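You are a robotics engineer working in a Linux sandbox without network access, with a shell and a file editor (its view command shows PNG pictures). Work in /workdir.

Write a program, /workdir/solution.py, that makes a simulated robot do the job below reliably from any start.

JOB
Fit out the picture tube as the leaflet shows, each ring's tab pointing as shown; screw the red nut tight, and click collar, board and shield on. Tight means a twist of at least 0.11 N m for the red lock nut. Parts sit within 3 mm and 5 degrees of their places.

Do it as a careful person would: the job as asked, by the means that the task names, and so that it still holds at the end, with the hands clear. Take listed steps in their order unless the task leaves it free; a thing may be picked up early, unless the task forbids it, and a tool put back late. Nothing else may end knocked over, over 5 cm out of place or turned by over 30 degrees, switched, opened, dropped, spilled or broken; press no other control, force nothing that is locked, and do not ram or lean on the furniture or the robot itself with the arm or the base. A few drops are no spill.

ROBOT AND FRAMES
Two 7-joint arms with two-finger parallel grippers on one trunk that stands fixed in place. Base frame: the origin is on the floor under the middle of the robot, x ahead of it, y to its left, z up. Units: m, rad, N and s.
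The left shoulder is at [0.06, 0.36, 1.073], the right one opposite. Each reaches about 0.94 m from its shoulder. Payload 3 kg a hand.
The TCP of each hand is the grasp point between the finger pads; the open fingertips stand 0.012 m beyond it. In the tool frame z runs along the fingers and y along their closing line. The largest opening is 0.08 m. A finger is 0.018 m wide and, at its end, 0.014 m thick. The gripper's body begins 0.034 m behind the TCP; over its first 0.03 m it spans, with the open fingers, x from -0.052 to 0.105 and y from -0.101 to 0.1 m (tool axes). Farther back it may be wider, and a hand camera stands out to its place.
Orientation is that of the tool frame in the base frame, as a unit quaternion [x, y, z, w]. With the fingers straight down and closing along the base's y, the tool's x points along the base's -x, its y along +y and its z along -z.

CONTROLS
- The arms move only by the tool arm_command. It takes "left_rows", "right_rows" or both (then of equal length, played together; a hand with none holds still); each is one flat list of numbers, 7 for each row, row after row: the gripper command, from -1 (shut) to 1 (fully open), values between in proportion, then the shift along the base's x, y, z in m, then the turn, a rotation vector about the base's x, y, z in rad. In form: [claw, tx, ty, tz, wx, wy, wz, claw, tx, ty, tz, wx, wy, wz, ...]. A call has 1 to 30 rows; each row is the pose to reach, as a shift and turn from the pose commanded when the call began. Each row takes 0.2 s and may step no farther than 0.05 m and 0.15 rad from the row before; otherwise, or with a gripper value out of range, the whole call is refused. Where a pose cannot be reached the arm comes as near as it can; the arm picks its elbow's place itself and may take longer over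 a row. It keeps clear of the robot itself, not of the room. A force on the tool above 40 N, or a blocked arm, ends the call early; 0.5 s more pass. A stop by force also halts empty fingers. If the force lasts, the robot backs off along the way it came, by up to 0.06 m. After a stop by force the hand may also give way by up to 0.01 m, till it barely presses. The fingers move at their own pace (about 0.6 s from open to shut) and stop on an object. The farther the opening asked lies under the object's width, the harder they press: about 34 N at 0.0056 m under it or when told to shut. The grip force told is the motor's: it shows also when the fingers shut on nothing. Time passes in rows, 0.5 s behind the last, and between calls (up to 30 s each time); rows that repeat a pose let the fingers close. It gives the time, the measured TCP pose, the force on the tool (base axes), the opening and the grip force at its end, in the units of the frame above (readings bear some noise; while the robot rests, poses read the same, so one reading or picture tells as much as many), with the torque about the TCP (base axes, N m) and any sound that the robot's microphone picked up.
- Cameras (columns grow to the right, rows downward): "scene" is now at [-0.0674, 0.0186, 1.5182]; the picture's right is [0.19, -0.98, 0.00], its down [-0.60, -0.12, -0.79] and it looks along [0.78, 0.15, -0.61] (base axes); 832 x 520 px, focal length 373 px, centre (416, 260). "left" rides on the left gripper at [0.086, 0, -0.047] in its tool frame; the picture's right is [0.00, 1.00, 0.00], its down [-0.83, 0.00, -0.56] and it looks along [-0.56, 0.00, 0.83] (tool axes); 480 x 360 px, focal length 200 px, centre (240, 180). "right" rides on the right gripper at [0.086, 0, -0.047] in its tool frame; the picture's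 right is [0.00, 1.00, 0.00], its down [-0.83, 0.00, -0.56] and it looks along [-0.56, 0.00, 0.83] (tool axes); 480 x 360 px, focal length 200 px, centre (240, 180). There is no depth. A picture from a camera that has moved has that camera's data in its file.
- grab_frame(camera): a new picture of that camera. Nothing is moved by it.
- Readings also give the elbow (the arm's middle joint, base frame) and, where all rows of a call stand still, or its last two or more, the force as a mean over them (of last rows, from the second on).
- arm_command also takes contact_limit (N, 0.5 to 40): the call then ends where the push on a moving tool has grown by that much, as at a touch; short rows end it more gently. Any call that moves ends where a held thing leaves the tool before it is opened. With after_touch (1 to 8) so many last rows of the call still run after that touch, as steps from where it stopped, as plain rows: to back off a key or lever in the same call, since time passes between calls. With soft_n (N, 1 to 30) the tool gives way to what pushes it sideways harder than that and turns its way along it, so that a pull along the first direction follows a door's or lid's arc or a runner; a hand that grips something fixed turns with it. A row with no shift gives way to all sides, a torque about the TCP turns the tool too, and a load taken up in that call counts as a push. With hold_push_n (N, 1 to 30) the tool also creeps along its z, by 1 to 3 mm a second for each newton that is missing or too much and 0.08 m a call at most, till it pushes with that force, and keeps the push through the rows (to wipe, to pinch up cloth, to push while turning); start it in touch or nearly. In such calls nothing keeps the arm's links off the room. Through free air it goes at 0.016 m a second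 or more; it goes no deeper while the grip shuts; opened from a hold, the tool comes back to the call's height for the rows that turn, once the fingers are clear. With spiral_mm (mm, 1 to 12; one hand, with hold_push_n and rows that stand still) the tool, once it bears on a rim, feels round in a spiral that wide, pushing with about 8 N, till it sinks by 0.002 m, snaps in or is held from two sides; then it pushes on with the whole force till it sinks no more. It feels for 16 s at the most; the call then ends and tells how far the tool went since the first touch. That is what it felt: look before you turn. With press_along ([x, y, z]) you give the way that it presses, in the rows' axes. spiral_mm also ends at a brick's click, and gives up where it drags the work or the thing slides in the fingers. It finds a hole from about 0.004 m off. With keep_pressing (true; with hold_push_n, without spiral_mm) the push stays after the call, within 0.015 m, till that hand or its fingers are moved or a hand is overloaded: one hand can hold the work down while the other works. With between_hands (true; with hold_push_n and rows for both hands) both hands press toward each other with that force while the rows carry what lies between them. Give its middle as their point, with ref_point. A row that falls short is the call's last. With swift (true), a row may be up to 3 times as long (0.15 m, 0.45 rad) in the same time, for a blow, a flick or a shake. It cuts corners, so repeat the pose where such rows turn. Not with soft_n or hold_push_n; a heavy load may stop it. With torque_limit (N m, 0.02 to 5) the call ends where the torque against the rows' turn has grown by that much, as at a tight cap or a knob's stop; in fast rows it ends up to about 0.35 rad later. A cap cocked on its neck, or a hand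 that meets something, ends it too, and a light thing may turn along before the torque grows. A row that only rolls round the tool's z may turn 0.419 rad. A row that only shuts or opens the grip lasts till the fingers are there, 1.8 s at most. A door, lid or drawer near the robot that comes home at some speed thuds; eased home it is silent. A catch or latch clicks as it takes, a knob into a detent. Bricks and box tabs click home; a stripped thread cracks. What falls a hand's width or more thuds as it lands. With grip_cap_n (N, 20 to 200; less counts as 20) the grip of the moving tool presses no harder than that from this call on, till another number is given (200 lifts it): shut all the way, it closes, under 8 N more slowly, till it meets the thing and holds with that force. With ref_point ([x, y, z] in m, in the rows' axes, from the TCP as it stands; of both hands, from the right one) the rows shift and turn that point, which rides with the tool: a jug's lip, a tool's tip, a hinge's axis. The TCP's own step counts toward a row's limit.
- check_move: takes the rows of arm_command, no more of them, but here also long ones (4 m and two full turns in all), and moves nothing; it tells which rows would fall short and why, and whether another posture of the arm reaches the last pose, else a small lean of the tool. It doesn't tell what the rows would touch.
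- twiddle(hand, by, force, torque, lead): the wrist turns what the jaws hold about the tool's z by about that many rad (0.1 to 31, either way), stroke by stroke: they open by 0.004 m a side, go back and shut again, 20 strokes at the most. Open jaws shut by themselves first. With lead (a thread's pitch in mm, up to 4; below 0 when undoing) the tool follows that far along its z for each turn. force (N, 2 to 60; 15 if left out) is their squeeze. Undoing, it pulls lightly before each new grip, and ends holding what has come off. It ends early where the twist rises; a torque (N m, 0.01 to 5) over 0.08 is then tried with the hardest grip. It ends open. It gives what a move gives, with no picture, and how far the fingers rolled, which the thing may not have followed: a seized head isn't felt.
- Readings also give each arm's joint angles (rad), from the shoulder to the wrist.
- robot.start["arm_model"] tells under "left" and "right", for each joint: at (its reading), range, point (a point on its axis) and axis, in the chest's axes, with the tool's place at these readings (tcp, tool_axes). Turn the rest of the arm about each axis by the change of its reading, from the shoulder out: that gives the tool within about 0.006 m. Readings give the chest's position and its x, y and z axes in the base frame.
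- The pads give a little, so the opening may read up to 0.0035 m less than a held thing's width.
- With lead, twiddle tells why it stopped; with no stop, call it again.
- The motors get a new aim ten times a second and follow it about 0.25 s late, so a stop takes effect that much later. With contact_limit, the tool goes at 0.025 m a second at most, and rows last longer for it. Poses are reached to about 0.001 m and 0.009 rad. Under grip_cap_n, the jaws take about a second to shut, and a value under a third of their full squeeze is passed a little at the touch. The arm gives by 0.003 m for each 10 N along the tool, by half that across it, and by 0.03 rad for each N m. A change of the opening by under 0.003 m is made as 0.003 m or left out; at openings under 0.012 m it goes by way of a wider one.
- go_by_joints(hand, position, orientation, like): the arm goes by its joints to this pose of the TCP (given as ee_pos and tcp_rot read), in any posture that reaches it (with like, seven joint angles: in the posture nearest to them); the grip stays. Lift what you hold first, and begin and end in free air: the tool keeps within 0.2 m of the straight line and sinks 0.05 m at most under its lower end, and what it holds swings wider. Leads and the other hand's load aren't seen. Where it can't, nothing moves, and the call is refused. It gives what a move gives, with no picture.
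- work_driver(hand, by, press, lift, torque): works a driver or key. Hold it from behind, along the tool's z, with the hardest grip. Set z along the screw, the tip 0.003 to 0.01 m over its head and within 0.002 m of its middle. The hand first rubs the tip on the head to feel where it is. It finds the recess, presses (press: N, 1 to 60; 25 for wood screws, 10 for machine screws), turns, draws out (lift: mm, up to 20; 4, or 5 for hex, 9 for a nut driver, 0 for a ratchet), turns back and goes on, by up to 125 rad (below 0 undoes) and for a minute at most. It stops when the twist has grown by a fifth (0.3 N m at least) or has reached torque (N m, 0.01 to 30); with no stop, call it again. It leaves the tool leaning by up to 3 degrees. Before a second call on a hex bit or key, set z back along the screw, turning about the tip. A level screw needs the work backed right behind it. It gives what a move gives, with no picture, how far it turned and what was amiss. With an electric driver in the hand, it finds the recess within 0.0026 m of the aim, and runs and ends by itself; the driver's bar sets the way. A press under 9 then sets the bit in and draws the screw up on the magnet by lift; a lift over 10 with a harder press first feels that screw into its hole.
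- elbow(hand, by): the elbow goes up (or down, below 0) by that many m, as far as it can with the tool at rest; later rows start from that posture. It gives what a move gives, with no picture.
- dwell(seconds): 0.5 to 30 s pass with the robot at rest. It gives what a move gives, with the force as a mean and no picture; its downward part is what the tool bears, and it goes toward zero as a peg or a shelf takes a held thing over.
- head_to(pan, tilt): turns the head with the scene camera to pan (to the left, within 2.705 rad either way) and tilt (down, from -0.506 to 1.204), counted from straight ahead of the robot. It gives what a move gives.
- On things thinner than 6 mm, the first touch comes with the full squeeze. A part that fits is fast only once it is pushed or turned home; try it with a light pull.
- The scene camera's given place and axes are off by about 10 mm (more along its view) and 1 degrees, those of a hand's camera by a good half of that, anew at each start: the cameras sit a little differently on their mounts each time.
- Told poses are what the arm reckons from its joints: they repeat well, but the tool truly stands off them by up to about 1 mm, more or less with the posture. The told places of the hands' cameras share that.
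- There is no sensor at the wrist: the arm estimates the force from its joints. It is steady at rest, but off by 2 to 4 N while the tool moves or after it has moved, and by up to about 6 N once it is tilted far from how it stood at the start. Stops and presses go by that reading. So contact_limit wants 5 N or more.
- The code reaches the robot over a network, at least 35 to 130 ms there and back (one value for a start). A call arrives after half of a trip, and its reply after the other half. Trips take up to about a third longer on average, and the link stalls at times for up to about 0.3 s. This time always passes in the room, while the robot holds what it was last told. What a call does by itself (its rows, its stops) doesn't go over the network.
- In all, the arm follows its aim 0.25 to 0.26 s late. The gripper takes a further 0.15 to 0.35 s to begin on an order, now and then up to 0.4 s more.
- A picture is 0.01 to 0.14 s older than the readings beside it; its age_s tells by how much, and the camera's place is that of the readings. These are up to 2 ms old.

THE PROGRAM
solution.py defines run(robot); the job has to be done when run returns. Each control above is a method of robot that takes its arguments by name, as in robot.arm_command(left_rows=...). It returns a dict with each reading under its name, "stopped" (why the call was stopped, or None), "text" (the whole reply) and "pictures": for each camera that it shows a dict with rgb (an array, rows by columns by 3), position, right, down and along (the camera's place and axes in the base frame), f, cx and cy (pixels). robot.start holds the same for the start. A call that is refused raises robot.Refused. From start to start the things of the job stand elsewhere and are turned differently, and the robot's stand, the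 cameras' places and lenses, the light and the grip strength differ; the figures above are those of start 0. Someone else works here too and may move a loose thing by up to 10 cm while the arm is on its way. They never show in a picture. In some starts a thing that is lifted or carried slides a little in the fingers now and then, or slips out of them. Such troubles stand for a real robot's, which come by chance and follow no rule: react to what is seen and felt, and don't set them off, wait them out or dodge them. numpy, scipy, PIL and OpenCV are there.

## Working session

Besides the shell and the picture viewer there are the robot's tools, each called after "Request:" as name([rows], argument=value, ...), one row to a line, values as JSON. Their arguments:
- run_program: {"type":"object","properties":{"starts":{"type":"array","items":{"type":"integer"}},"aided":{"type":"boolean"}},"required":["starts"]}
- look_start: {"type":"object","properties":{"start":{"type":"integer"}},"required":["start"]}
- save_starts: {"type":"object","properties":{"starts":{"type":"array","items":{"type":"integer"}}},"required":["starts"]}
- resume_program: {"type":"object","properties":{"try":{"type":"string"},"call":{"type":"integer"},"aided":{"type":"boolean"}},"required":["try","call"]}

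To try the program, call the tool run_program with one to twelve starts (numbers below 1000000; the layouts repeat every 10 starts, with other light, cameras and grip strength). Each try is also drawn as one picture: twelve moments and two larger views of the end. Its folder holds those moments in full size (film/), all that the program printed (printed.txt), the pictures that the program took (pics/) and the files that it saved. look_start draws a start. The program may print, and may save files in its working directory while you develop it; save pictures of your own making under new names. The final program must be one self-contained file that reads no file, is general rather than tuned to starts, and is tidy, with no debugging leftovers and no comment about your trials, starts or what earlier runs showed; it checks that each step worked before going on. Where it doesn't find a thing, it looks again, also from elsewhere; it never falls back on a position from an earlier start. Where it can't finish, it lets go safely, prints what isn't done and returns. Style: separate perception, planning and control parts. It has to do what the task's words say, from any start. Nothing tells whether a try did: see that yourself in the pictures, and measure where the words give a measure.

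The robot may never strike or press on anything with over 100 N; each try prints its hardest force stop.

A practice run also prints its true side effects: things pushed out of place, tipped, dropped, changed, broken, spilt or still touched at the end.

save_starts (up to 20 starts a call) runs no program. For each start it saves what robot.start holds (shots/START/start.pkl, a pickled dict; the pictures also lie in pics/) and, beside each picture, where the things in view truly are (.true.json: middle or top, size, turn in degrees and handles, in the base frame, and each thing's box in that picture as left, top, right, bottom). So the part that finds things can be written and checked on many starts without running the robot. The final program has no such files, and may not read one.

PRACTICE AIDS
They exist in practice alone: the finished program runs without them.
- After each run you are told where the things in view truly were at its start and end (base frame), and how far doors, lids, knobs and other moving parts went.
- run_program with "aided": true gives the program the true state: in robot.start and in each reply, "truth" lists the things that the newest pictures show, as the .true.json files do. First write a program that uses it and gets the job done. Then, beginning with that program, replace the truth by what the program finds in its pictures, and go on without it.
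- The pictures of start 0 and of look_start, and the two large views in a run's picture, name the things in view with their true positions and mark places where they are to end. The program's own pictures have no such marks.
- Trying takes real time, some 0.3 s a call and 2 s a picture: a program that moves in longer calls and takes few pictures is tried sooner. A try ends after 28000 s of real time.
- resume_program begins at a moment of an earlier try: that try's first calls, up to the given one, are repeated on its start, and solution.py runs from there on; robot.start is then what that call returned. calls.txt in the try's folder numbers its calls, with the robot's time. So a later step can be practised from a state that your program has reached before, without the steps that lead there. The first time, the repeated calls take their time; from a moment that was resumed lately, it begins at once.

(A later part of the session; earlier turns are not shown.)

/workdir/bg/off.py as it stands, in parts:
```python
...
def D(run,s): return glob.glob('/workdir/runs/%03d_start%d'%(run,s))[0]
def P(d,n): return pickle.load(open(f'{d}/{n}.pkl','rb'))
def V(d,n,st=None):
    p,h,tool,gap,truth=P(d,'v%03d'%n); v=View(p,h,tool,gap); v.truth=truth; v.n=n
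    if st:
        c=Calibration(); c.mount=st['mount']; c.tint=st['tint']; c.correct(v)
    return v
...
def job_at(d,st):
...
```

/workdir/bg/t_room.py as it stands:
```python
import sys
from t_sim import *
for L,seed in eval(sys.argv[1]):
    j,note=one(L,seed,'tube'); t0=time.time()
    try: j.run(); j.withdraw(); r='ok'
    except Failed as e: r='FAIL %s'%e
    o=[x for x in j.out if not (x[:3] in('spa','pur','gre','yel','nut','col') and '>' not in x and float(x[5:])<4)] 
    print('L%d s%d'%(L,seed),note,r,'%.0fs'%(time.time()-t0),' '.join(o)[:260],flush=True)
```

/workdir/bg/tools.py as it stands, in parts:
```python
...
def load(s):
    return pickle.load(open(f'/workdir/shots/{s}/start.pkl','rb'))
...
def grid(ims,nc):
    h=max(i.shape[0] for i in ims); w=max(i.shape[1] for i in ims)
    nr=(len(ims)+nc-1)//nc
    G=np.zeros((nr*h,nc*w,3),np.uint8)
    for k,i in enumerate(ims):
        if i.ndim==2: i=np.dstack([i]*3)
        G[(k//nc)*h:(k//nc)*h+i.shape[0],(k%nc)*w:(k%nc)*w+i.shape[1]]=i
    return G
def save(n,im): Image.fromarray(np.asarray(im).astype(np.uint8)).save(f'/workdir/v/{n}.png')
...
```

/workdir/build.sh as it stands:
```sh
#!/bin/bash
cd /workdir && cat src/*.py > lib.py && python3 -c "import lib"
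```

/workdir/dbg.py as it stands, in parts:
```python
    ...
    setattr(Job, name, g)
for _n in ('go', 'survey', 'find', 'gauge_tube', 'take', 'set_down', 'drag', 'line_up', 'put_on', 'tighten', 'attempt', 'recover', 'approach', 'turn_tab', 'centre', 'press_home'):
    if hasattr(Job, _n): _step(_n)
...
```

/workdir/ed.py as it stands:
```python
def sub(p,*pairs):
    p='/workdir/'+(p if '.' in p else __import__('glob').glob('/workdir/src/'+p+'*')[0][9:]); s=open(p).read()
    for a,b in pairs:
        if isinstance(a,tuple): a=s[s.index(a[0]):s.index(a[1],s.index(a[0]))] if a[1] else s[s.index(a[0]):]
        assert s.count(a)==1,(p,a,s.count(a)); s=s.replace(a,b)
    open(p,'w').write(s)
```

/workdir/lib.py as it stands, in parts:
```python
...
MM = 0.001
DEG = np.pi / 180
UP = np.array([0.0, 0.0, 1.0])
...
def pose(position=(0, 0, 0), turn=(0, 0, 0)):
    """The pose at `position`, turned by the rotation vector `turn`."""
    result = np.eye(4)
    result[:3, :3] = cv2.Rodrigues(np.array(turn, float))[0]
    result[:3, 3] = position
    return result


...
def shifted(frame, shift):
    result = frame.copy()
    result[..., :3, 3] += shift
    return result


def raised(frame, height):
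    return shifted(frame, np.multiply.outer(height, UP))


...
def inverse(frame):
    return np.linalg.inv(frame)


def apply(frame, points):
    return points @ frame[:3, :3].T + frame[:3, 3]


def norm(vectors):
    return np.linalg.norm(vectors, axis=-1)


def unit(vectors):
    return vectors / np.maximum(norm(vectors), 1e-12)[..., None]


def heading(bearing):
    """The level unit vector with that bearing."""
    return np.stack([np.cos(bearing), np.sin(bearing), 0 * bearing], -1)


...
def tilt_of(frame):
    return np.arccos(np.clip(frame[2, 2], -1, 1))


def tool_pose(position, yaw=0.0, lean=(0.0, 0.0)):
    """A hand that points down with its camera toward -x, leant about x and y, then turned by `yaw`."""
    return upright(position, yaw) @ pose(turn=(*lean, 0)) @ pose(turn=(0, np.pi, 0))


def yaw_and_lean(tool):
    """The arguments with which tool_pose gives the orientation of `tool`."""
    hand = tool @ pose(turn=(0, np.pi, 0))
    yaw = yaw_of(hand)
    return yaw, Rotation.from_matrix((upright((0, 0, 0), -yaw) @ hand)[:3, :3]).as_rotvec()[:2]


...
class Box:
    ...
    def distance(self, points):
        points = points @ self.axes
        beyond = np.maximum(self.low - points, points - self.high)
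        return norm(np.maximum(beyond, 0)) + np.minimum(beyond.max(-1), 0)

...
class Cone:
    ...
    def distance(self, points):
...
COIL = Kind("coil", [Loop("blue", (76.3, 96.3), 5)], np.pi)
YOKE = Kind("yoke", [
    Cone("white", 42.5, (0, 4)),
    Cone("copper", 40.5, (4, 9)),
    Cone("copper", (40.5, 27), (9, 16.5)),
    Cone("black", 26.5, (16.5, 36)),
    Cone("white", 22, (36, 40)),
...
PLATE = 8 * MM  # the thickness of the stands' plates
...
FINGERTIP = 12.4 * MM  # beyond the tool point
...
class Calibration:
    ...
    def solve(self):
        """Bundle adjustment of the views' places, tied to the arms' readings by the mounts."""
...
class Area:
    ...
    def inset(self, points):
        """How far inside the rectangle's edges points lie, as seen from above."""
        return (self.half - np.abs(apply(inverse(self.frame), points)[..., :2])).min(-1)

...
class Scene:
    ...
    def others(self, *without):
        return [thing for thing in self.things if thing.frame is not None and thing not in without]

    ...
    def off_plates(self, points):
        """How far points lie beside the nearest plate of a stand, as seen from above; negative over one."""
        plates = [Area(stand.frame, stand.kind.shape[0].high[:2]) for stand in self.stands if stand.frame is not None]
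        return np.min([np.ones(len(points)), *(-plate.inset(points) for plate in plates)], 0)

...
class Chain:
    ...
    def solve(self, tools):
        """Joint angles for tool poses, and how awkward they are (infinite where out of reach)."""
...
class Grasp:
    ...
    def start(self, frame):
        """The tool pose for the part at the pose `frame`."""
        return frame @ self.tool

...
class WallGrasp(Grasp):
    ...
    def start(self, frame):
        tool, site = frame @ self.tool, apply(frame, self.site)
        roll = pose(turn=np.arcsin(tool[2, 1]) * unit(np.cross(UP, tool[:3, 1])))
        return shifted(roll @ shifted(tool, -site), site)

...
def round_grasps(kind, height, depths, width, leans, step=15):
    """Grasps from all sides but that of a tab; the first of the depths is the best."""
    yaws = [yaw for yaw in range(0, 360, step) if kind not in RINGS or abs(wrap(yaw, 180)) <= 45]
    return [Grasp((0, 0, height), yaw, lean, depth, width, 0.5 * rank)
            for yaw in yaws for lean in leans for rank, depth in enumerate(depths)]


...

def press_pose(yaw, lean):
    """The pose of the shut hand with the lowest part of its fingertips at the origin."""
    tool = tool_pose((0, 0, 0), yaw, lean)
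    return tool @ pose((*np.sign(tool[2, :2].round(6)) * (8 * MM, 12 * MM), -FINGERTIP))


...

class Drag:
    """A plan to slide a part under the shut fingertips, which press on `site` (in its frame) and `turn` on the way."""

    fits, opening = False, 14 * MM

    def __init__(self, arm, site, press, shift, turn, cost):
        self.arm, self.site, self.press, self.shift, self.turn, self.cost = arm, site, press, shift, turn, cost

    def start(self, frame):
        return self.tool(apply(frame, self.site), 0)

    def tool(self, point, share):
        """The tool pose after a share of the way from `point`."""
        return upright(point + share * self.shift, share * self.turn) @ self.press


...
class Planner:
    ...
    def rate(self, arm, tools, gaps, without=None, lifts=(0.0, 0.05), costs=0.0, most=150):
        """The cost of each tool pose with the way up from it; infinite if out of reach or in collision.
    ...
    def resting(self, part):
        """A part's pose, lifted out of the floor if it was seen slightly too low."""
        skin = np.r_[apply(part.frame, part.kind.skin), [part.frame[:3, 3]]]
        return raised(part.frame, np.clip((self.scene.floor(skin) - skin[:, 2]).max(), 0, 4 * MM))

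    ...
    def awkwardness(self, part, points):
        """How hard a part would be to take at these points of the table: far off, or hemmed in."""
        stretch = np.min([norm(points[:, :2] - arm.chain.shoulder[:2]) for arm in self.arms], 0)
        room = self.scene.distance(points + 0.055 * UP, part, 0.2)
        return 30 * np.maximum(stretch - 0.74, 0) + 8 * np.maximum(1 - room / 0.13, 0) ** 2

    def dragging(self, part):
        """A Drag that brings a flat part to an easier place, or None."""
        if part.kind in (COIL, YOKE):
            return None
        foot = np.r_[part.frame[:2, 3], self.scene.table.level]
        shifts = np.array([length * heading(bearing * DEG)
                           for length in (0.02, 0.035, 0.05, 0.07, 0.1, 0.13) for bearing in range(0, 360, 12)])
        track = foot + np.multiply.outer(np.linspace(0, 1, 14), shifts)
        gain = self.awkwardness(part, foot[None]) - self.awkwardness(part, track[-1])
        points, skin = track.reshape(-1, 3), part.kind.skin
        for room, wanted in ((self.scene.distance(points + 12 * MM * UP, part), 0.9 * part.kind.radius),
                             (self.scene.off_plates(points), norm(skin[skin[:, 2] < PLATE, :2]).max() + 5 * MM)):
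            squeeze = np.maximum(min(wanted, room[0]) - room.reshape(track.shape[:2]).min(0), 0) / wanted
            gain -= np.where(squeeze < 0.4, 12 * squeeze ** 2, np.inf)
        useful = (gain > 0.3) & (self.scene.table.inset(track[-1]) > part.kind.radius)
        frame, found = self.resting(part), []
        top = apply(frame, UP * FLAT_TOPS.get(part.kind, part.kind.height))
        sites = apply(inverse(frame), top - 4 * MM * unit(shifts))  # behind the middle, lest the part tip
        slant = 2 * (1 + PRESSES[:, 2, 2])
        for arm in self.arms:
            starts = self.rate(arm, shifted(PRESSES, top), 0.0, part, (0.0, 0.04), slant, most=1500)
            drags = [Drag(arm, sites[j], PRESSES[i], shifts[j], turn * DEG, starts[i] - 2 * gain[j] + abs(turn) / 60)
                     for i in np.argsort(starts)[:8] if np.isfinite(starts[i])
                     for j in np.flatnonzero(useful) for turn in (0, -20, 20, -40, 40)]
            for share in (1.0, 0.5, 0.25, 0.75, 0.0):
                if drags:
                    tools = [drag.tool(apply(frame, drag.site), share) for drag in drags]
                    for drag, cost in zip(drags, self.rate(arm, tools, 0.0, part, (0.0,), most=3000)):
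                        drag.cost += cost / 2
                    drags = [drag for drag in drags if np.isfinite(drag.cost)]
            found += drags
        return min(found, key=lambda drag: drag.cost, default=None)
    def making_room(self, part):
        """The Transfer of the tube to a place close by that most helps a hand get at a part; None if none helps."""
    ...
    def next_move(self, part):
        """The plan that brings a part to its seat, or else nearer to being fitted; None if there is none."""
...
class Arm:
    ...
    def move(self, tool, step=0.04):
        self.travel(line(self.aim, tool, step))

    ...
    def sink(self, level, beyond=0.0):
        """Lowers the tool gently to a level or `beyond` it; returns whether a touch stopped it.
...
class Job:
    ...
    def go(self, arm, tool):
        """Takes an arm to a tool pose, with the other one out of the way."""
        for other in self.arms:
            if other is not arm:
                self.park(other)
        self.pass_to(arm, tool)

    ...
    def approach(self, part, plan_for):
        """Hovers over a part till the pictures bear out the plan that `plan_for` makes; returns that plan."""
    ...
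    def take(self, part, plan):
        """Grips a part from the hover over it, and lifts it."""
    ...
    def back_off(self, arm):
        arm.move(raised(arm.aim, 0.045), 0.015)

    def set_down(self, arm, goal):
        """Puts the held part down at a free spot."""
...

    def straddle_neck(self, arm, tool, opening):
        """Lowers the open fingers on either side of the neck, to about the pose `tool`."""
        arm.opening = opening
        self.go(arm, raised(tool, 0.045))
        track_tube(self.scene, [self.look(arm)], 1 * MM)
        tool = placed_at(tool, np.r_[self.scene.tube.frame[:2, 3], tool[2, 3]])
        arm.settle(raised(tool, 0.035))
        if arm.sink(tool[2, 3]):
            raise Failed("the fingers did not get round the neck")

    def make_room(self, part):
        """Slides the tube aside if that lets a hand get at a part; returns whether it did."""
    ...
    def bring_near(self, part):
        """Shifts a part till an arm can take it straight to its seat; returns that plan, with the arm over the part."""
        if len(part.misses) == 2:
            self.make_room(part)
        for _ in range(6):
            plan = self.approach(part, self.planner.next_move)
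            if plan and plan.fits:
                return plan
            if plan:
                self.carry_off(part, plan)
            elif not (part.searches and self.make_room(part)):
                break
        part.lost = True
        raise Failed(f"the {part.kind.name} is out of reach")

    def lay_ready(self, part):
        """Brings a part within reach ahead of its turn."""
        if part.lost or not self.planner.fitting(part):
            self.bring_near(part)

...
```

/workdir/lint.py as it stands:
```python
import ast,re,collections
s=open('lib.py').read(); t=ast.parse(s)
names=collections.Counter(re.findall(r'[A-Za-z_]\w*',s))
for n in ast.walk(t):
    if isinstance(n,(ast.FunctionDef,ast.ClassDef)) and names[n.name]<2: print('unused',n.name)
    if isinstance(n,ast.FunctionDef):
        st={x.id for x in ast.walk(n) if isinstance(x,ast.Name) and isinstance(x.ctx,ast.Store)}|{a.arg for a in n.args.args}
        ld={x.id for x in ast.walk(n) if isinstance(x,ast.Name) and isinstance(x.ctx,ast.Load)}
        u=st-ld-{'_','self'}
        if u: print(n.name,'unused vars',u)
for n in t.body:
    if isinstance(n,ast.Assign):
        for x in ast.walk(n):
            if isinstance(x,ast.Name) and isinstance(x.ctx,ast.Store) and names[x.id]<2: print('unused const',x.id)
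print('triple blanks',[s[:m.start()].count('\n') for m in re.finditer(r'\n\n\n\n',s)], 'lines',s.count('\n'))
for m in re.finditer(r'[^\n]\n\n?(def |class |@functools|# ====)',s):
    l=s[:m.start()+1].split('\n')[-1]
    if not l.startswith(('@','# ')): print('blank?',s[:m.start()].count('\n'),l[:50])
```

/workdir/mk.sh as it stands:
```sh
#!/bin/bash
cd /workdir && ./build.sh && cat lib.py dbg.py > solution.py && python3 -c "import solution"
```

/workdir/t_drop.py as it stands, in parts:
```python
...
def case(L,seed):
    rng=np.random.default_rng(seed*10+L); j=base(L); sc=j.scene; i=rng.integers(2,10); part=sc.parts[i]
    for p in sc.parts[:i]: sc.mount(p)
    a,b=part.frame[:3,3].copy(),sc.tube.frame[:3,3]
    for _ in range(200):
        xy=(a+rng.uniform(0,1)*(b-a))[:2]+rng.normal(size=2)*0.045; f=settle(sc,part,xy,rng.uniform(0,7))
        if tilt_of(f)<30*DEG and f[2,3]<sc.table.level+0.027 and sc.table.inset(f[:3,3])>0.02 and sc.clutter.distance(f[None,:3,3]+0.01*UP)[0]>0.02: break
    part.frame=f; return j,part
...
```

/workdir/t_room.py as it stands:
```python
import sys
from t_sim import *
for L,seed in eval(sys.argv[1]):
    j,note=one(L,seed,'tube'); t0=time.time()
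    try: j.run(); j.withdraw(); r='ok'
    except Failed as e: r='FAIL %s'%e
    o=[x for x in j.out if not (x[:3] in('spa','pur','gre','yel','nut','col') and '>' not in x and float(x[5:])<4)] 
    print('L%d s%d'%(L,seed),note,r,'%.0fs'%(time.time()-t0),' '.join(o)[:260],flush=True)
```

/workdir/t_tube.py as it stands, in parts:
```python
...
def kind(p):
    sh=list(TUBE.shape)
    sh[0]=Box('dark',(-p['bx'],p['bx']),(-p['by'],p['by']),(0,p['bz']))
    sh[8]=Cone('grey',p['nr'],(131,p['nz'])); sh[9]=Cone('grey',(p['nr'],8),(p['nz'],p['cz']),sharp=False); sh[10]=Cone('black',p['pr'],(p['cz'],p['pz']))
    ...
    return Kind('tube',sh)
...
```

```bash
cd /workdir && export OMP_NUM_THREADS=1 && cat > /tmp/e1.py <<'E'
from ed import sub
sub('52',("round_grasps(kind, 203, (0,), 22.2, (0,))","round_grasps(kind, 203, (2,), 22.2, steep[:5])"))
E
python3 - < /tmp/e1.py; ./build.sh; timeout 550 python3 t_room.py "[(3,4)]" & 
cat > t_drop2.py <<'E'
from t_drop import *
def show(p): return 'NONE' if p is None else 'drag %.1f'%p.cost if isinstance(p,Drag) else '%s %s lean %d cost %.1f'%('fit' if p.fits else 'shift',type(p.grasp).__name__,p.grasp.lean/DEG,p.cost)
n=bad=0
for seed in eval(sys.argv[2]):
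    for L in eval(sys.argv[1]):
        j,part=case(L,seed); t0=time.time(); sc=j.scene; n+=1; p=j.planner.next_move(part)
        if p is None:
            q=j.planner.making_room(part); rel=(apply(inverse(sc.tube.frame),part.frame[:3,3])*1000).round()
            if q: sc.tube.frame=q.goal; p=j.planner.next_move(part)
            bad+=p is None
            print('L%d s%d'%(L,seed),part.kind.name,'tube',rel,'tray',(apply(inverse(sc.stands[0].frame),part.frame[:3,3])*1000).round()[:2],'tilt %d'%(tilt_of(part.frame)/DEG),show(p),'%.0fs'%(time.time()-t0),flush=True)
print(n,'bad',bad)
E
timeout 560 python3 t_drop2.py "range(10)" "range(1,11)"; wait
```

```text
L3 s4 [65.  2.] ok 58s coi:l0.8 boa:drag boa:l>1.2 RECOVER ROOM[-26. -15.] yok:l>4.6 yok:l1.1 shi:r>2.5 boa:l1.0 shi:l5.8
100 bad 0
```

```bash
cd /workdir && python3 mkres.py 37 2 find_things137 "
for q in parts[3:9]: q.seat = raised(q.seat, -4.2 * MM)
sc.tube.kind = TUBE; sc.loose = list(parts)
for i in (0, 1, 3, 4, 5): sc.mount(parts[i])
sc.loose.remove(parts[2])
do(6)" && sed -n '445,452p' runs/037_start2/calls.txt | cut -c1-100
```

```text
445 797.3 s grab_frame
446 800.0 s arm_command
447 800.0 s grab_frame
448 802.8 s arm_command
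449 802.9 s grab_frame
450 810.4 s arm_command
451 813.4 s arm_command
452 816.0 s arm_command
```

Request:
resume_program(try="037_start2", call=449, aided=true)

```text
start 2: the program ran to its end; ended at 929 s after 70 calls; force stops 0; side effects: pt ring0 on the floor; picture: runs/041_start2/film.png
truly, at the start (base frame, m): picture tube middle [0.729, 0.155, 0.968], turned -86.0 degrees; blue degaussing coil middle [0.71, 0.397, 0.865], turned -22.0 degrees; deflection yoke middle [0.636, 0.464, 0.905], turned -71.0 degrees; purple magnet ring middle [0.707, -0.04, 0.878], turned -100.0 degrees; white spacer middle [0.782, -0.052, 0.878], turned -100.0 degrees; green magnet ring middle [0.696, -0.105, 0.878], turned -100.0 degrees; white spacer middle [0.77, -0.118, 0.878], turned -100.0 degrees; yellow magnet ring middle [0.685, -0.171, 0.878], turned -100.0 degrees; white spacer middle [0.759, -0.184, 0.878], turned -100.0 degrees; red lock nut middle [0.748, -0.25, 0.88], turned -10.0 degrees; steel neck collar middle [0.681, -0.238, 0.88], turned -10.0 degrees; brown neck board middle [0.893, 0.208, 0.871], turned -165.0 degrees; tin shield middle [0.595, 0.114, 0.867], turned 161.0 degrees; ring board middle [0.711, -0.142, 0.869], turned -100.0 degrees
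truly, at the end (base frame, m): picture tube middle [0.715, 0.18, 0.968], turned -86.0 degrees; blue degaussing coil middle [0.715, 0.181, 0.887], turned -87.0 degrees; deflection yoke middle [0.714, 0.18, 0.999], turned -86.0 degrees; purple magnet ring middle [0.336, 0.491, 0.002], turned -105.0 degrees; white spacer middle [0.782, -0.052, 0.878], turned -100.0 degrees; green magnet ring middle [0.707, 0.18, 1.01], turned -86.0 degrees; yellow magnet ring middle [0.716, 0.173, 1.019], turned -177.0 degrees; red lock nut middle [0.748, -0.25, 0.88], turned -10.0 degrees; steel neck collar middle [0.681, -0.238, 0.88], turned -10.0 degrees; brown neck board middle [0.972, 0.197, 0.871], turned -166.0 degrees; tin shield middle [0.595, 0.114, 0.867], turned 161.0 degrees
truly, parts that move: small spray bottle trigger turns from 0 (shut) to 20 (open) degrees: -0 at the start, -0 to -0 on the way, -0 at the end; right door of the cupboard turns from 0 (shut) to 110 (open) degrees: 0 at the start, 0 to 0 on the way, 0 at the end
```

```bash
cd /workdir && export OMP_NUM_THREADS=1 && cat > /tmp/a2.py <<'E'
from off import *
import lib
d=D(36,92); st=P(d,'find_things038')[0]; j=job_at(d,st); sc=j.scene; pl=j.planner; b=sc.parts[10]
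arm=j.arms[0]; print(arm.chain.shoulder, arm.chain.low, arm.chain.high)
for o in sc.others(): print(o.kind.name,(o.frame[:3,3]*1000).round(),end='; ')
fx=sc.fixtures[0]; print('\nleaflet',apply(fx.frame,np.array([fx.kind.shape[0].low,fx.kind.shape[0].high]))*1000)
top=apply(b.frame,UP*18.5*MM); inward=unit((arm.chain.shoulder-top)*[1,1,0]); print(norm(top-arm.chain.shoulder))
G=[(yaw,side,lean) for yaw in range(120,221,5) for lean in (-63,-56,-49,-42,42,49,52,56,59,63) for side in range(-24,25,4)]
PR=np.array([press_pose(y*DEG,np.array([s,l])*DEG) for y,s,l in G])
def best(tag,lifts=(0.0,)):
    for off in range(-6,40,2):
        c=pl.rate(arm,shifted(PR,top+off*MM*inward),0.0,b,lifts,most=3000)
        if np.isfinite(c.min()): print(tag,'short by',off,G[c.argmin()],np.isfinite(c).sum(),arm.chain.solve(shifted(PR,top+off*MM*inward)[c.argmin()][None])[0]); return
    print(tag,'none')
best('as is')
f0=sc.tube.frame
for sh in ((-30,0),(-60,0),(0,-30),(-50,-30),(-60,-60),(0,-600)):
    sc.tube.frame=shifted(f0,np.r_[sh,0]*MM); best('tube %s'%(sh,))
fxs=sc.fixtures; sc.fixtures=[]; best('no tube, no leaflet')
cl=sc.clutter.grid.copy(); sc.clutter.grid=cl*0+1; best('no clutter')
y=sc.parts[1].frame; sc.parts[1].frame=None; best('no yoke')
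arm.chain.low[3],arm.chain.low[5]=0.5,0.15; best('relaxed')
sc.fixtures=fxs; sc.clutter.grid=cl; sc.parts[1].frame=y; best('relaxed, only tube away')
for sh in ((0,0),(-60,0),(0,-30),(-50,-30)):
    sc.tube.frame=shifted(f0,np.r_[sh,0]*MM); best('relaxed tube %s'%(sh,))
E
python3 - < /tmp/a2.py
```

```text
[0.06 0.36 1.07] [-2.66 -1.53 -2.66  0.62 -2.66  0.3  -3.45] [2.66 1.53 2.66 2.84 2.66 2.92 1.88]
tube [729. 155. 860.]; yoke [720. 397. 861.]; purple ring [715. -41. 876.]; spacer [ 759. -184.  879.]; green ring [ 704. -107.  875.]; spacer [ 770. -118.  878.]; yellow ring [ 692. -173.  878.]; spacer [781. -53. 878.]; nut [ 747. -249.  877.]; collar [ 681. -238.  875.]; board [978. 184. 860.]; shield [595. 114. 860.]; ring board [ 711. -142.  860.]; yoke rest [909. 335. 860.]; board rest [910. 455. 860.]; 
leaflet [[1009.94  144.83  762.2 ]
 [ 997.23 -283.16 1140.42]]
0.9544981326884296
as is short by 16 (140, 12, 63) 2 [[0.12 1.34 0.   0.64 1.34 0.69 1.66]]
tube (-30, 0) short by 16 (140, 12, 63) 2 [[0.12 1.34 0.   0.64 1.34 0.69 1.66]]
tube (-60, 0) short by 16 (140, 12, 63) 2 [[0.12 1.34 0.   0.64 1.34 0.69 1.66]]
tube (0, -30) short by 16 (140, 12, 63) 2 [[0.12 1.34 0.   0.64 1.34 0.69 1.66]]
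tube (-50, -30) short by 16 (140, 12, 63) 2 [[0.12 1.34 0.   0.64 1.34 0.69 1.66]]
tube (-60, -60) short by 16 (140, 12, 63) 2 [[0.12 1.34 0.   0.64 1.34 0.69 1.66]]
tube (0, -600) short by 16 (140, 12, 63) 2 [[0.12 1.34 0.   0.64 1.34 0.69 1.66]]
no tube, no leaflet short by 6 (145, 4, 63) 5 [[0.19 1.35 0.   0.63 1.33 0.44 1.66]]
no clutter short by 6 (145, 4, 63) 5 [[0.19 1.35 0.   0.63 1.33 0.44 1.66]]
no yoke short by 6 (145, 4, 63) 5 [[0.19 1.35 0.   0.63 1.33 0.44 1.66]]
relaxed short by 2 (145, 4, 63) 8 [[0.18 1.43 0.   0.51 1.25 0.46 1.75]]
relaxed, only tube away short by 12 (140, 12, 63) 1 [[0.12 1.41 0.   0.52 1.29 0.71 1.73]]
relaxed tube (0, 0) short by 12 (140, 12, 63) 1 [[0.12 1.41 0.   0.52 1.29 0.71 1.73]]
relaxed tube (-60, 0) short by 12 (140, 12, 63) 1 [[0.12 1.41 0.   0.52 1.29 0.71 1.73]]
relaxed tube (0, -30) short by 12 (140, 12, 63) 1 [[0.12 1.41 0.   0.52 1.29 0.71 1.73]]
relaxed tube (-50, -30) short by 12 (140, 12, 63) 1 [[0.12 1.41 0.   0.52 1.29 0.71 1.73]]
```

```bash
cd /workdir && export OMP_NUM_THREADS=1 && cat > /tmp/e1.py <<'E'
from ed import sub
sub('52',
(("def press_pose(","class Drag:"),'''def press_pose(yaw, lean, tip=(8 * MM, 12 * MM, FINGERTIP)):
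    """The pose of the hand at which the lowest corner of the shut fingertips, or of another `tip`, is at the origin."""
    tool = tool_pose((0, 0, 0), yaw, lean)
    return tool @ pose(np.r_[np.sign(tool[2, :2].round(6)), -1] * tip)


PRESSES = np.array([press_pose(yaw * DEG, np.array([side, lean]) * DEG) for yaw in range(0, 360, 10)
                    for lean in (-56, -42, -28, -14, 0, 14, 28, 35, 42, 49, 56, 63) for side in range(-40, 41, 8)])
# Held by its sleeve, the yoke serves as a rake: its rim gets farther than the fingertips do.
RAKE_GRASPS = round_grasps(YOKE, 60, (0,), 28.6, (0,))
RAKES = np.array([press_pose(yaw * DEG, (0, lean * DEG), (42.5 * MM, 0, 60 * MM))
                  for yaw in range(0, 360, 10) for lean in (-63, -49, 49, 56, 63, 70, 77)])


class Raking(Transfer):
    """A plan to take the yoke, to lower the hand to the tool pose `hook` and move it by `shift`, and to put it back."""

    def __init__(self, arm, grasp, goal, hook, shift, cost):
        super().__init__(arm, grasp, goal, False, cost)
        self.hook, self.shift = hook, shift


'''))
sub('54',
(("    def dragging(self, part):","        frame, found = self.resting(part), []\n        top"),'''    def _slides(self, part):
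        """The shifts along the table that would bring a flat part to an easier place, and what each gains."""
        foot = np.r_[part.frame[:2, 3], self.scene.table.level]
        shifts = np.array([length * heading(bearing * DEG)
                           for length in (0.02, 0.035, 0.05, 0.07, 0.1, 0.13) for bearing in range(0, 360, 12)])
        track = foot + np.multiply.outer(np.linspace(0, 1, 14), shifts)
        gain = self.awkwardness(part, foot[None]) - self.awkwardness(part, track[-1])
        points, skin = track.reshape(-1, 3), part.kind.skin
        for room, wanted in ((self.scene.distance(points + 12 * MM * UP, part), 0.9 * part.kind.radius),
                             (self.scene.off_plates(points), norm(skin[skin[:, 2] < PLATE, :2]).max() + 5 * MM)):
            squeeze = np.maximum(min(wanted, room[0]) - room.reshape(track.shape[:2]).min(0), 0) / wanted
            gain -= np.where(squeeze < 0.4, 12 * squeeze ** 2, np.inf)
        useful = (gain > 0.3) & (self.scene.table.inset(track[-1]) > part.kind.radius) & (part.kind not in (COIL, YOKE))
        return shifts[useful], gain[useful]

    def raking(self, yoke, part):
        """A Raking that draws a part nearer, or None."""
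        shifts, gain = self._slides(part)
        sites = np.r_[part.frame[:2, 3], self.scene.table.level + 10 * MM] - 22 * MM * unit(shifts)
        hooks = shifted(np.tile(RAKES, (len(sites), 1, 1)), np.repeat(sites, len(RAKES), 0))
        shifts, gain = np.repeat(shifts, len(RAKES), 0), np.repeat(gain, len(RAKES))
        frame, grasp, found = yoke.frame, RAKE_GRASPS[0], []
        rim = apply(inverse(grasp.tool), 45 * MM * heading(np.arange(12) * 30 * DEG))
        for arm in self.arms:
            holds = self.rate(arm, [hold.start(frame) for hold in RAKE_GRASPS], grasp.opening, yoke)
            costs = holds.min() - gain + 40 * np.maximum(norm(shifts) - 0.05, 0)
            yoke.frame = None
            for share in (0.0, 1.0, 0.5):
                tools = shifted(hooks, share * shifts)
                costs = self.rate(arm, tools, grasp.width, part, (0.0, 0.035), costs, most=1200)
                for i in np.flatnonzero(np.isfinite(costs)):
                    costs[i] += np.where(self.scene.distance(apply(tools[i], rim), part, 0.01).min() > MM, 0, np.inf)
            yoke.frame = frame
            found += [Raking(arm, RAKE_GRASPS[holds.argmin()], frame, hooks[i], shifts[i], costs[i])
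                      for i in np.flatnonzero(np.isfinite(costs))]
        return min(found, key=lambda raking: raking.cost, default=None)

    def dragging(self, part):
        """A Drag that brings a flat part to an easier place, or None."""
        shifts, gain = self._slides(part)
'''),
("for j in np.flatnonzero(useful) for turn","for j in range(len(shifts)) for turn"))
sub('70',
("""    def straddle_neck(""","""    def rake(self, part):
        \"\"\"Draws a part that no hand reaches nearer with the yoke, while that is loose; returns whether it did.\"\"\"
        yoke = self.scene.parts[1]
        if yoke is part or yoke not in self.scene.loose:
            return False
        self.lay_ready(yoke)
        plan = self.approach(yoke, lambda yoke: self.planner.raking(yoke, part))
        if plan:
            self.take(yoke, plan)
            self.go(plan.arm, raised(plan.hook, 0.035))
            part.lost, part.views = True, []
            plan.arm.sink(plan.hook[2, 3])
            plan.arm.move(shifted(plan.arm.aim, plan.shift), 4 * MM)
            self.back_off(plan.arm)
            self.set_down(plan.arm, plan.goal)
        return plan is not None

    def straddle_neck("""),
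("(part.searches and self.make_room(part))","(part.searches and (self.make_room(part) or self.rake(part)))"))
E
python3 - < /tmp/e1.py; ./build.sh; python3 lint.py
cat > /tmp/a3.py <<'E'
from off import *
import time
d=D(36,92); st=P(d,'find_things038')[0]; j=job_at(d,st); sc=j.scene; pl=j.planner; b=sc.parts[10]
for sh in ((0,0),(10,0),(0,30),(5,-5)):
    f0=b.frame; b.frame=shifted(f0,np.r_[sh,0]*MM)
    t0=time.time(); p=pl.raking(sc.parts[1],b); print(sh,'%.0fs'%(time.time()-t0),p and (p.arm.hand,p.cost,p.shift*1000,p.hook[:3,3]*1000,yaw_and_lean(p.hook)[0]/DEG,yaw_and_lean(p.hook)[1]/DEG,p.arm.chain.solve(p.hook[None])))
    b.frame=f0
E
python3 - < /tmp/a3.py
```

```text
edges unused vars {'eye'}
triple blanks [] lines 2794
(0, 0) 0s None
(10, 0) 0s None
(0, 30) 1s ('left', np.float64(-1.8634817459378352), array([-23.42,  26.01,   0.  ]), array([954.96, 229.19, 924.73]), np.float64(140.0), array([-0., 77.]), (array([[0.09, 1.18, 0.  , 0.88, 1.87, 0.62, 1.05]]), array([0.32])))
(5, -5) 0s None
```

```bash
cd /workdir && export OMP_NUM_THREADS=1 && grep -n "def find_leaflet" -A32 src/34_search.py; cat > /tmp/a4.py <<'E'
from off import *
d=D(36,92); st=P(d,'find_things038')[0]; j=job_at(d,st); sc=j.scene; fx=sc.fixtures[0]
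print(fx.frame, fx.kind.shape[0].low, fx.kind.shape[0].high)
import json,glob
for f in glob.glob('shots/2/pics/*scene*.true.json')+glob.glob('shots/12/pics/*scene*.true.json'):
    T=json.load(open(f)); T=T if isinstance(T,list) else T.get('things',T)
    for t in T:
        if isinstance(t,dict) and 'leaf' in t.get('name',''): print(t)
st,(ns,ar,_)=P(d,'find_things038'); print(ns)
ims=[]
for n in (33,34,35,36,37,38):
    v=V(d,n,st); ims.append(v.rgb)
save('a',grid(ims,3))
E
python3 - < /tmp/a4.py
```

```text
246:def find_leaflet(views, points, table, bodies):
247-    """The leaflet as a sloping slab through the feature points over the table, or None."""
248-    points = points[(points[:, 2] > table.level + 0.02) & (table.inset(points) > 0)]
249-    if len(points) < 15:
250-        return None
251-    triples = points[np.random.default_rng(0).integers(len(points), size=(600, 3))]
252-    normals = unit(np.cross(triples[:, 1] - triples[:, 0], triples[:, 2] - triples[:, 0]))
253-    on = np.abs(np.einsum("tpi,ti->tp", points - triples[:, :1], normals)) < 4 * MM
254-    on &= (np.abs(np.abs(normals[:, 2]) - 0.55) < 0.35)[:, None]
255-    points = points[on[on.sum(1).argmax()]]
256-    if len(points) < 15:
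257-        return None
258-    normal = np.linalg.svd(points - points.mean(0), full_matrices=False)[2][2]
259-    normal, along = normal * np.sign(normal[2]), unit(np.cross(UP, normal * np.sign(normal[2])))
260-    frame = np.eye(4)
261-    frame[:3] = np.c_[along, np.cross(normal, along), normal, points.mean(0)]
262-    frame = frame @ pose((0, (table.level - frame[2, 3]) / frame[2, 1], 0))
263-    sideways = np.arange(-100, 101) * 4 * MM
264-    grid = apply(frame, np.dstack(np.meshgrid(sideways, np.arange(0.01, 0.12, 0.01), 0)))
265-    paper, weights = 0, 0.1
266-    for view in views:
267-        pixels = view.project(grid)[0]
268-        weight = sample(view.steepness * (1 - silhouettes(view, bodies)), pixels)
269-        paper, weights = paper + (weight * (1 - sample(view.colour("wood"), pixels))).sum(0), weights + weight.sum(0)
270-    runs = ndimage.label((paper / weights > 0.6) & (table.inset(grid[0]) > 0))[0]
271-    if not runs.any():
272-        return None
273-    ends = sideways[runs == np.bincount(runs[runs > 0]).argmax()][[0, -1]] / MM
274-    return Body(Kind("leaflet", [Box(None, ends, (0, 320), (-200, 2))]), frame)
275-
276-
277-class Clutter:
278-    """Whatever else stands on the table, as a grid of distances to it.
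[[-0.    0.51 -0.86  0.84]
 [-1.   -0.    0.   -0.1 ]
 [ 0.    0.86  0.51  0.86]
 [ 0.    0.    0.    1.  ]] [-0.24  0.   -0.2 ] [0.19 0.32 0.  ]
[37, 38]
```

View /workdir/v/a.png

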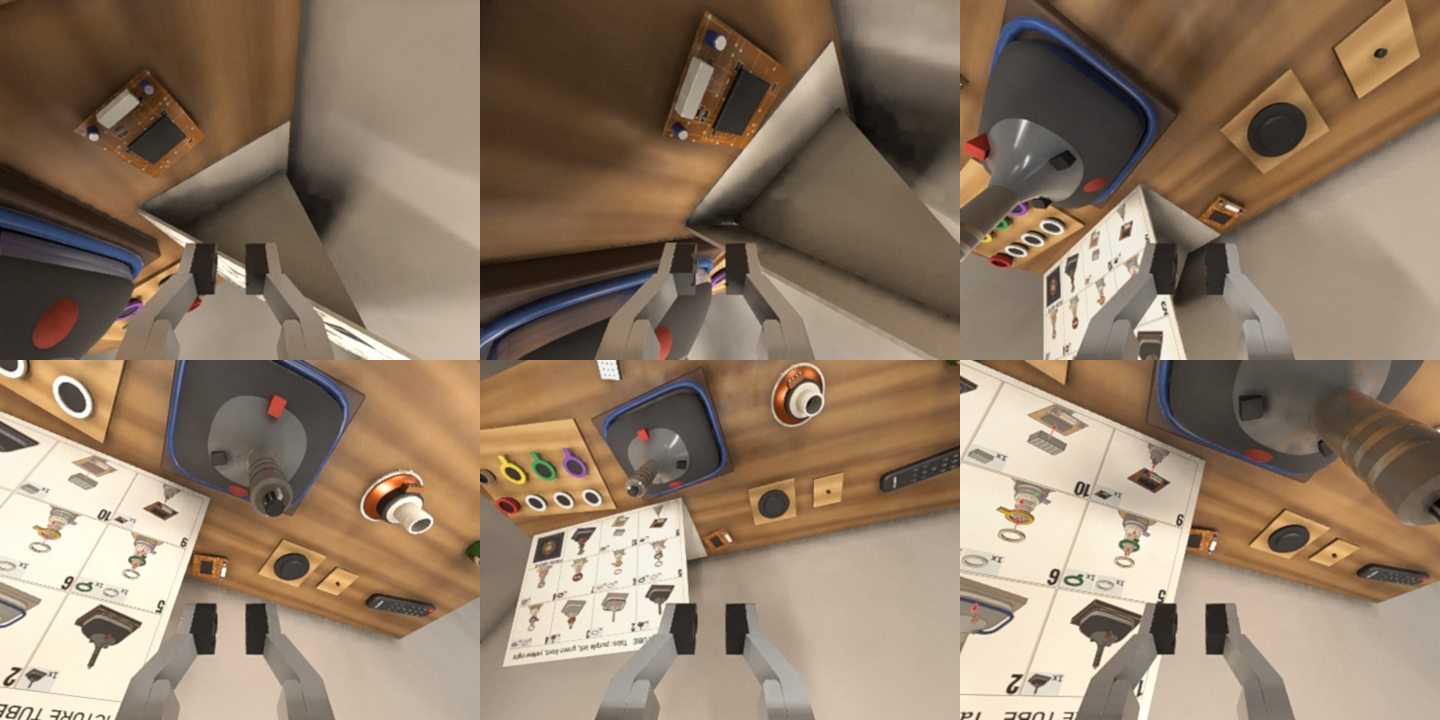

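```bash
cd /workdir && export OMP_NUM_THREADS=1 && cat > /tmp/a5.py <<'E'
from off import *
d=D(36,92); st=P(d,'find_things038')[0]; j=job_at(d,st); sc=j.scene; pl=j.planner; b=sc.parts[10]; arm=j.arms[0]; yoke=sc.parts[1]
sh,g=pl._slides(b); print([(int(np.arctan2(s[1],s[0])/DEG),int(norm(s)*1000),round(x,1)) for s,x in zip(sh,g) if 0.04<norm(s)<0.06])
G=[(yaw,lean) for yaw in range(0, 360, 10) for lean in (-63, -49, 49, 56, 63, 70, 77)]
rim = apply(inverse(RAKE_GRASPS[0].tool), 43 * MM * heading(np.arange(12) * 30 * DEG)); yoke.frame=None
for off in ((22,0),(22,8),(18,8),(16,0),(16,14)):
    site=np.r_[b.frame[:2,3]+np.array(off)*MM,sc.table.level+0.01]; tools=shifted(RAKES,site)
    c=pl.rate(arm,tools,0.0286,b,(0,0.035),most=3000); ok=np.flatnonzero(np.isfinite(c))
    print(off,[(G[i],round(c[i],1),round(sc.distance(apply(tools[i],rim),b).min()*1000)) for i in ok])
E
python3 - < /tmp/a5.py 2>&1 | sed 's/np.float64//g'
```

```text
[(84, 49, (0.9)), (96, 49, (1.9)), (108, 50, (2.9)), (119, 50, (3.6)), (132, 50, (3.7)), (144, 50, (3.5)), (156, 50, (3.0)), (168, 50, (2.3)), (180, 50, (1.5))]
(22, 0) [((140, 70), (1.0), -8), ((140, 77), (0.6), -3)]
(22, 8) [((140, 70), (0.9), -8), ((140, 77), (0.5), -3), ((150, 77), (2.4), 1)]
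(18, 8) [((140, 63), (1.5), -10), ((140, 70), (0.7), -4), ((140, 77), (0.4), 1), ((150, 77), (1.7), 5)]
(16, 0) [((140, 63), (1.5), -8), ((140, 70), (0.7), -3), ((140, 77), (0.4), 0)]
(16, 14) [((130, 77), (1.0), -1), ((140, 63), (1.2), -8), ((140, 70), (0.6), -2), ((140, 77), (0.3), 3), ((150, 70), (1.4), 1), ((150, 77), (0.7), 7)]
```

```bash
cd /workdir && export OMP_NUM_THREADS=1 && cat > /tmp/e1.py <<'E'
from ed import sub
sub('54',
(("    def _slides(self, part):","        track = foot"),'''    def _slides(self, part, lengths):
        """The shifts along the table that would bring a flat part to an easier place, and what each gains."""
        foot = np.r_[part.frame[:2, 3], self.scene.table.level]
        shifts = np.array([length * heading(bearing * DEG) for length in lengths for bearing in range(0, 360, 12)])
'''),
(("    def raking(self","    def dragging("),'''    def raking(self, yoke, part):
        """A Raking that draws a part nearer, or None.  The rim comes down behind the part's middle."""
        middle, hooks, shifts, merits = np.r_[part.frame[:2, 3], self.scene.table.level + 10 * MM], [], [], []
        for (shift, gain), aside in itertools.product(zip(*self._slides(part, (0.05,))), (0, -1, 1)):
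            hooks += list(shifted(RAKES, middle - 19 * MM * unit(shift) + aside * 8 * MM * np.cross(UP, unit(shift))))
            shifts += [shift] * len(RAKES)
            merits += [gain - 2 * abs(aside)] * len(RAKES)
        frame, grasp, found = yoke.frame, RAKE_GRASPS[0], []
        rim = apply(inverse(grasp.tool), 43 * MM * heading(np.arange(12) * 30 * DEG))
        for arm in self.arms if hooks else ():
            holds = self.rate(arm, [hold.start(frame) for hold in RAKE_GRASPS], grasp.opening, yoke)
            costs, yoke.frame = holds.min() - np.array(merits), None
            for share in (0.0, 1.0, 0.5):
                tools = shifted(np.array(hooks), share * np.array(shifts))
                costs = self.rate(arm, tools, grasp.width, part, (0.0, 0.035), costs, most=1200)
                for i in np.flatnonzero(np.isfinite(costs)):
                    room = self.scene.distance(apply(tools[i], rim), part, 0.01).min()
                    costs[i] += max(1 - room / (5 * MM), 0) if room > 0 else np.inf
            yoke.frame = frame
            found += [Raking(arm, RAKE_GRASPS[holds.argmin()], frame, hooks[i], shifts[i], costs[i])
                      for i in np.flatnonzero(np.isfinite(costs))]
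        return min(found, key=lambda raking: raking.cost, default=None)

'''),
("        shifts, gain = self._slides(part)\n","        shifts, gain = self._slides(part, (0.02, 0.035, 0.05, 0.07, 0.1, 0.13))\n"))
E
python3 - < /tmp/e1.py; ./build.sh; python3 lint.py; sed -i 's/((0,0),(10,0),(0,30),(5,-5))/((0,0),(-6,12),(4,0),(0,30),(2,-4))/' /tmp/a3.py; python3 - < /tmp/a3.py | sed 's/np.float64//g; s/array//g'
sed -i "s/'centre', 'press_home')/'centre', 'press_home', 'rake', 'make_room')/" dbg.py
python3 mkres.py 36 92 find_things038 "
parts[10].searches = 1
print(job.rake(parts[10]))
job.find(parts[10]); print(_err(BOARD, parts[10].frame))
job.lay_ready(parts[10]); print(_err(BOARD, parts[10].frame))"
```

```text
edges unused vars {'eye'}
triple blanks [] lines 2794
(0, 0) 0s None
(-6, 12) 0s ('left', (-2.520400163892047), ([-40.45,  29.39,   0.  ]), ([955.64, 222.4 , 924.73]), (130.0), ([ 0., 77.]), (([[0.06, 1.27, 0.  , 0.74, 1.68, 0.79, 1.19]]), ([0.72])))
(4, 0) 0s None
(0, 30) 0s ('left', (-1.820240967238444), ([-40.45,  29.39,   0.  ]), ([955.61, 234.37, 924.73]), (140.0), ([-0., 77.]), (([[0.09, 1.18, 0.  , 0.88, 1.87, 0.62, 1.06]]), ([0.31])))
(2, -4) 0s None
```

Request:
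resume_program(try="036_start92", call=110, aided=true)

```text
start 92: the program ran to its end; ended at 214 s after 8 calls; force stops 0; side effects: none; picture: runs/042_start92/film.png
truly, at the start (base frame, m): picture tube middle [0.729, 0.155, 0.968], turned -86.0 degrees; blue degaussing coil middle [0.71, 0.397, 0.865], turned -22.0 degrees; deflection yoke middle [0.636, 0.464, 0.905], turned -71.0 degrees; purple magnet ring middle [0.707, -0.04, 0.878], turned -100.0 degrees; white spacer middle [0.782, -0.052, 0.878], turned -100.0 degrees; green magnet ring middle [0.696, -0.105, 0.878], turned -100.0 degrees; white spacer middle [0.77, -0.118, 0.878], turned -100.0 degrees; yellow magnet ring middle [0.685, -0.171, 0.878], turned -100.0 degrees; white spacer middle [0.759, -0.184, 0.878], turned -100.0 degrees; red lock nut middle [0.748, -0.25, 0.88], turned -10.0 degrees; steel neck collar middle [0.681, -0.238, 0.88], turned -10.0 degrees; brown neck board middle [0.893, 0.208, 0.871], turned -165.0 degrees; tin shield middle [0.595, 0.114, 0.867], turned 161.0 degrees; ring board middle [0.711, -0.142, 0.869], turned -100.0 degrees; small spray bottle trigger middle [0.72, 0.619, 1.04], turned to -0.0 degrees (shut 0.0, open 20.0); leaflet middle [0.936, -0.075, 0.993], turned -90.0 degrees
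truly, at the end (base frame, m): picture tube middle [0.729, 0.155, 0.968], turned -86.0 degrees; blue degaussing coil middle [0.728, 0.156, 0.887], turned -86.0 degrees; deflection yoke middle [0.72, 0.397, 0.898], turned -70.0 degrees; purple magnet ring middle [0.707, -0.04, 0.878], turned -100.0 degrees; white spacer middle [0.782, -0.052, 0.878], turned -100.0 degrees; green magnet ring middle [0.696, -0.105, 0.878], turned -100.0 degrees; white spacer middle [0.77, -0.118, 0.878], turned -100.0 degrees; yellow magnet ring middle [0.685, -0.171, 0.878], turned -100.0 degrees; white spacer middle [0.759, -0.184, 0.878], turned -100.0 degrees; red lock nut middle [0.748, -0.25, 0.88], turned -10.0 degrees; steel neck collar middle [0.681, -0.238, 0.88], turned -10.0 degrees; brown neck board middle [0.977, 0.185, 0.871], turned -166.0 degrees; tin shield middle [0.595, 0.114, 0.867], turned 161.0 degrees
truly, parts that move: small spray bottle trigger turns from 0 (shut) to 20 (open) degrees: -0 at the start, -0 to -0 on the way, -0 at the end
False
[977.0, 184.2, 860.9] y104 t0 ERR [ 0.  -0.8  1.2] yaw 0 tilt 0
Traceback (most recent call last):
  File "solution.py", line 2914, in run
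    job.lay_ready(parts[10]); print(_err(BOARD, parts[10].frame))
    ~~~~~~~~~~~~~^^^^^^^^^^^
  File "solution.py", line 2575, in lay_ready
    self.bring_near(part)
    ~~~~~~~~~~~~~~~^^^^^^
  File "solution.py", line 2570, in bring_near
    raise Failed(f"the {part.kind.name} is out of reach")
<run_path>.Failed: the board is out of reach
```

```bash
cd /workdir && export OMP_NUM_THREADS=1 && cat > /tmp/a5.py <<'E'
from off import *
d=D(36,92); st=P(d,'find_things038')[0]; j=job_at(d,st); sc=j.scene; pl=j.planner; b=sc.parts[10]; arm=j.arms[0]; yoke=sc.parts[1]
G=[(yaw,lean) for yaw in range(0, 360, 10) for lean in (-63, -49, 49, 56, 63, 70, 77)]
rim = apply(inverse(RAKE_GRASPS[0].tool), 43 * MM * heading(np.arange(12) * 30 * DEG)); yoke.frame=None
middle=np.r_[b.frame[:2,3],sc.table.level+0.01]
for shift,g in zip(*pl._slides(b,(0.05,))):
  for aside in (0,-1):
    site=middle - 19 * MM * unit(shift) + aside * 8 * MM * np.cross(UP, unit(shift)); tools=shifted(RAKES,site)
    c=[pl.rate(arm,shifted(tools,k*shift),0.0286,b,(0,0.035),most=3000) for k in (0,0.5,1)]; ok=np.flatnonzero(np.isfinite(c[0]))
    print(round(np.arctan2(shift[1],shift[0])/DEG),aside,[(G[i],[round(x[i],1) for x in c],[round(sc.distance(apply(shifted(tools[i],k*shift),rim),b).min()*1000) for k in (0,.5,1)]) for i in ok if G[i][1]==77])
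E
python3 - < /tmp/a5.py 2>&1 | sed 's/np.float64//g; s/[()]//g'
```

```text
84 0 [130, 77, [0.2, 0.2, 0.4], [-15, 10, 12], 140, 77, [1.0, 0.2, 0.1], [-19, 6, 16], 150, 77, [4.6, 1.8, 0.9], [-22, 3, 20]]
84 -1 [130, 77, [0.5, 0.5, 0.6], [-15, 7, 4], 140, 77, [0.4, 0.2, 0.1], [-20, 5, 8]]
96 0 [130, 77, [0.3, 0.2, 0.4], [-15, 10, 18], 140, 77, [0.6, 0.2, 0.0], [-19, 6, 23]]
96 -1 [130, 77, [0.7, 0.4, 0.5], [-14, 8, 10], 140, 77, [0.4, 0.2, 0.1], [-18, 7, 15]]
108 0 [130, 77, [0.5, 0.2, 0.2], [-14, 10, 25], 140, 77, [0.4, 0.3, 0.0], [-18, 6, 29]]
108 -1 [130, 77, [1.0, 0.4, 0.6], [-11, 9, 17], 140, 77, [0.6, 0.1, 0.0], [-15, 8, 21]]
120 0 [130, 77, [0.7, 0.1, 0.0], [-12, 9, 31], 140, 77, [0.3, 0.4, 0.0], [-16, 5, 27]]
120 -1 [140, 77, [0.5, 0.1, 0.0], [-12, 9, 28]]
132 0 [130, 77, [0.9, 0.1, 0.0], [-10, 9, 27], 140, 77, [0.4, 0.4, 1.7], [-14, 5, 23]]
132 -1 [140, 77, [0.5, 0.1, 0.0], [-9, 10, 29]]
144 0 [140, 77, [0.4, 0.5, inf], [-11, 4, 18]]
144 -1 [140, 77, [0.5, 0.1, 1.4], [-5, 10, 25]]
156 0 [140, 77, [0.5, 0.6, inf], [-8, 3, 13]]
156 -1 [140, 77, [0.5, 0.2, inf], [-1, 10, 20]]
168 0 [140, 77, [0.5, 0.7, inf], [-4, 1, 7]]
168 -1 [140, 77, [0.5, 0.2, inf], [-1, 9, 14]]
180 0 [140, 77, [0.5, 0.8, inf], [0, 0, 0]]
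180 -1 [140, 77, [0.4, 0.4, inf], [0, 8, 8], 150, 77, [1.9, 2.4, inf], [4, 5, 5]]
```

```bash
cd /workdir && export OMP_NUM_THREADS=1 && cat > /tmp/e1.py <<'E'
from ed import sub
sub('54',("self._slides(part, (0.05,))), (0, -1, 1))","self._slides(part, (0.03, 0.05))), (0, -1, 1))"))
E
python3 - < /tmp/e1.py; ./build.sh; python3 lint.py; python3 - < /tmp/a3.py | sed 's/np.float64//g; s/array//g'
python3 mkres.py 36 92 find_things038 "
parts[10].searches = 1
print(job.rake(parts[10]))
job.find(parts[10]); print(_err(BOARD, parts[10].frame))
job.lay_ready(parts[10]); print(_err(BOARD, parts[10].frame))"
```

```text
edges unused vars {'eye'}
triple blanks [] lines 2794
(0, 0) 1s ('left', (3.158339779760237), ([-30.,   0.,   0.]), ([959.24, 223.54, 924.73]), (140.0), ([-0., 77.]), (([[0.1 , 1.21, 0.  , 0.82, 1.85, 0.6 , 1.09]]), ([0.5])))
(-6, 12) 1s ('left', (-2.520400163892047), ([-40.45,  29.39,   0.  ]), ([955.64, 222.4 , 924.73]), (130.0), ([ 0., 77.]), (([[0.06, 1.27, 0.  , 0.74, 1.68, 0.79, 1.19]]), ([0.72])))
(4, 0) 0s ('left', (8.285348935969258), ([-30.,   0.,   0.]), ([958.35, 216.56, 924.73]), (150.0), ([-0., 77.]), (([[0.16, 1.2 , 0.  , 0.82, 2.07, 0.41, 0.95]]), ([0.96])))
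(0, 30) 1s ('left', (-1.820240967238444), ([-40.45,  29.39,   0.  ]), ([955.61, 234.37, 924.73]), (140.0), ([-0., 77.]), (([[0.09, 1.18, 0.  , 0.88, 1.87, 0.62, 1.06]]), ([0.31])))
(2, -4) 0s None
```

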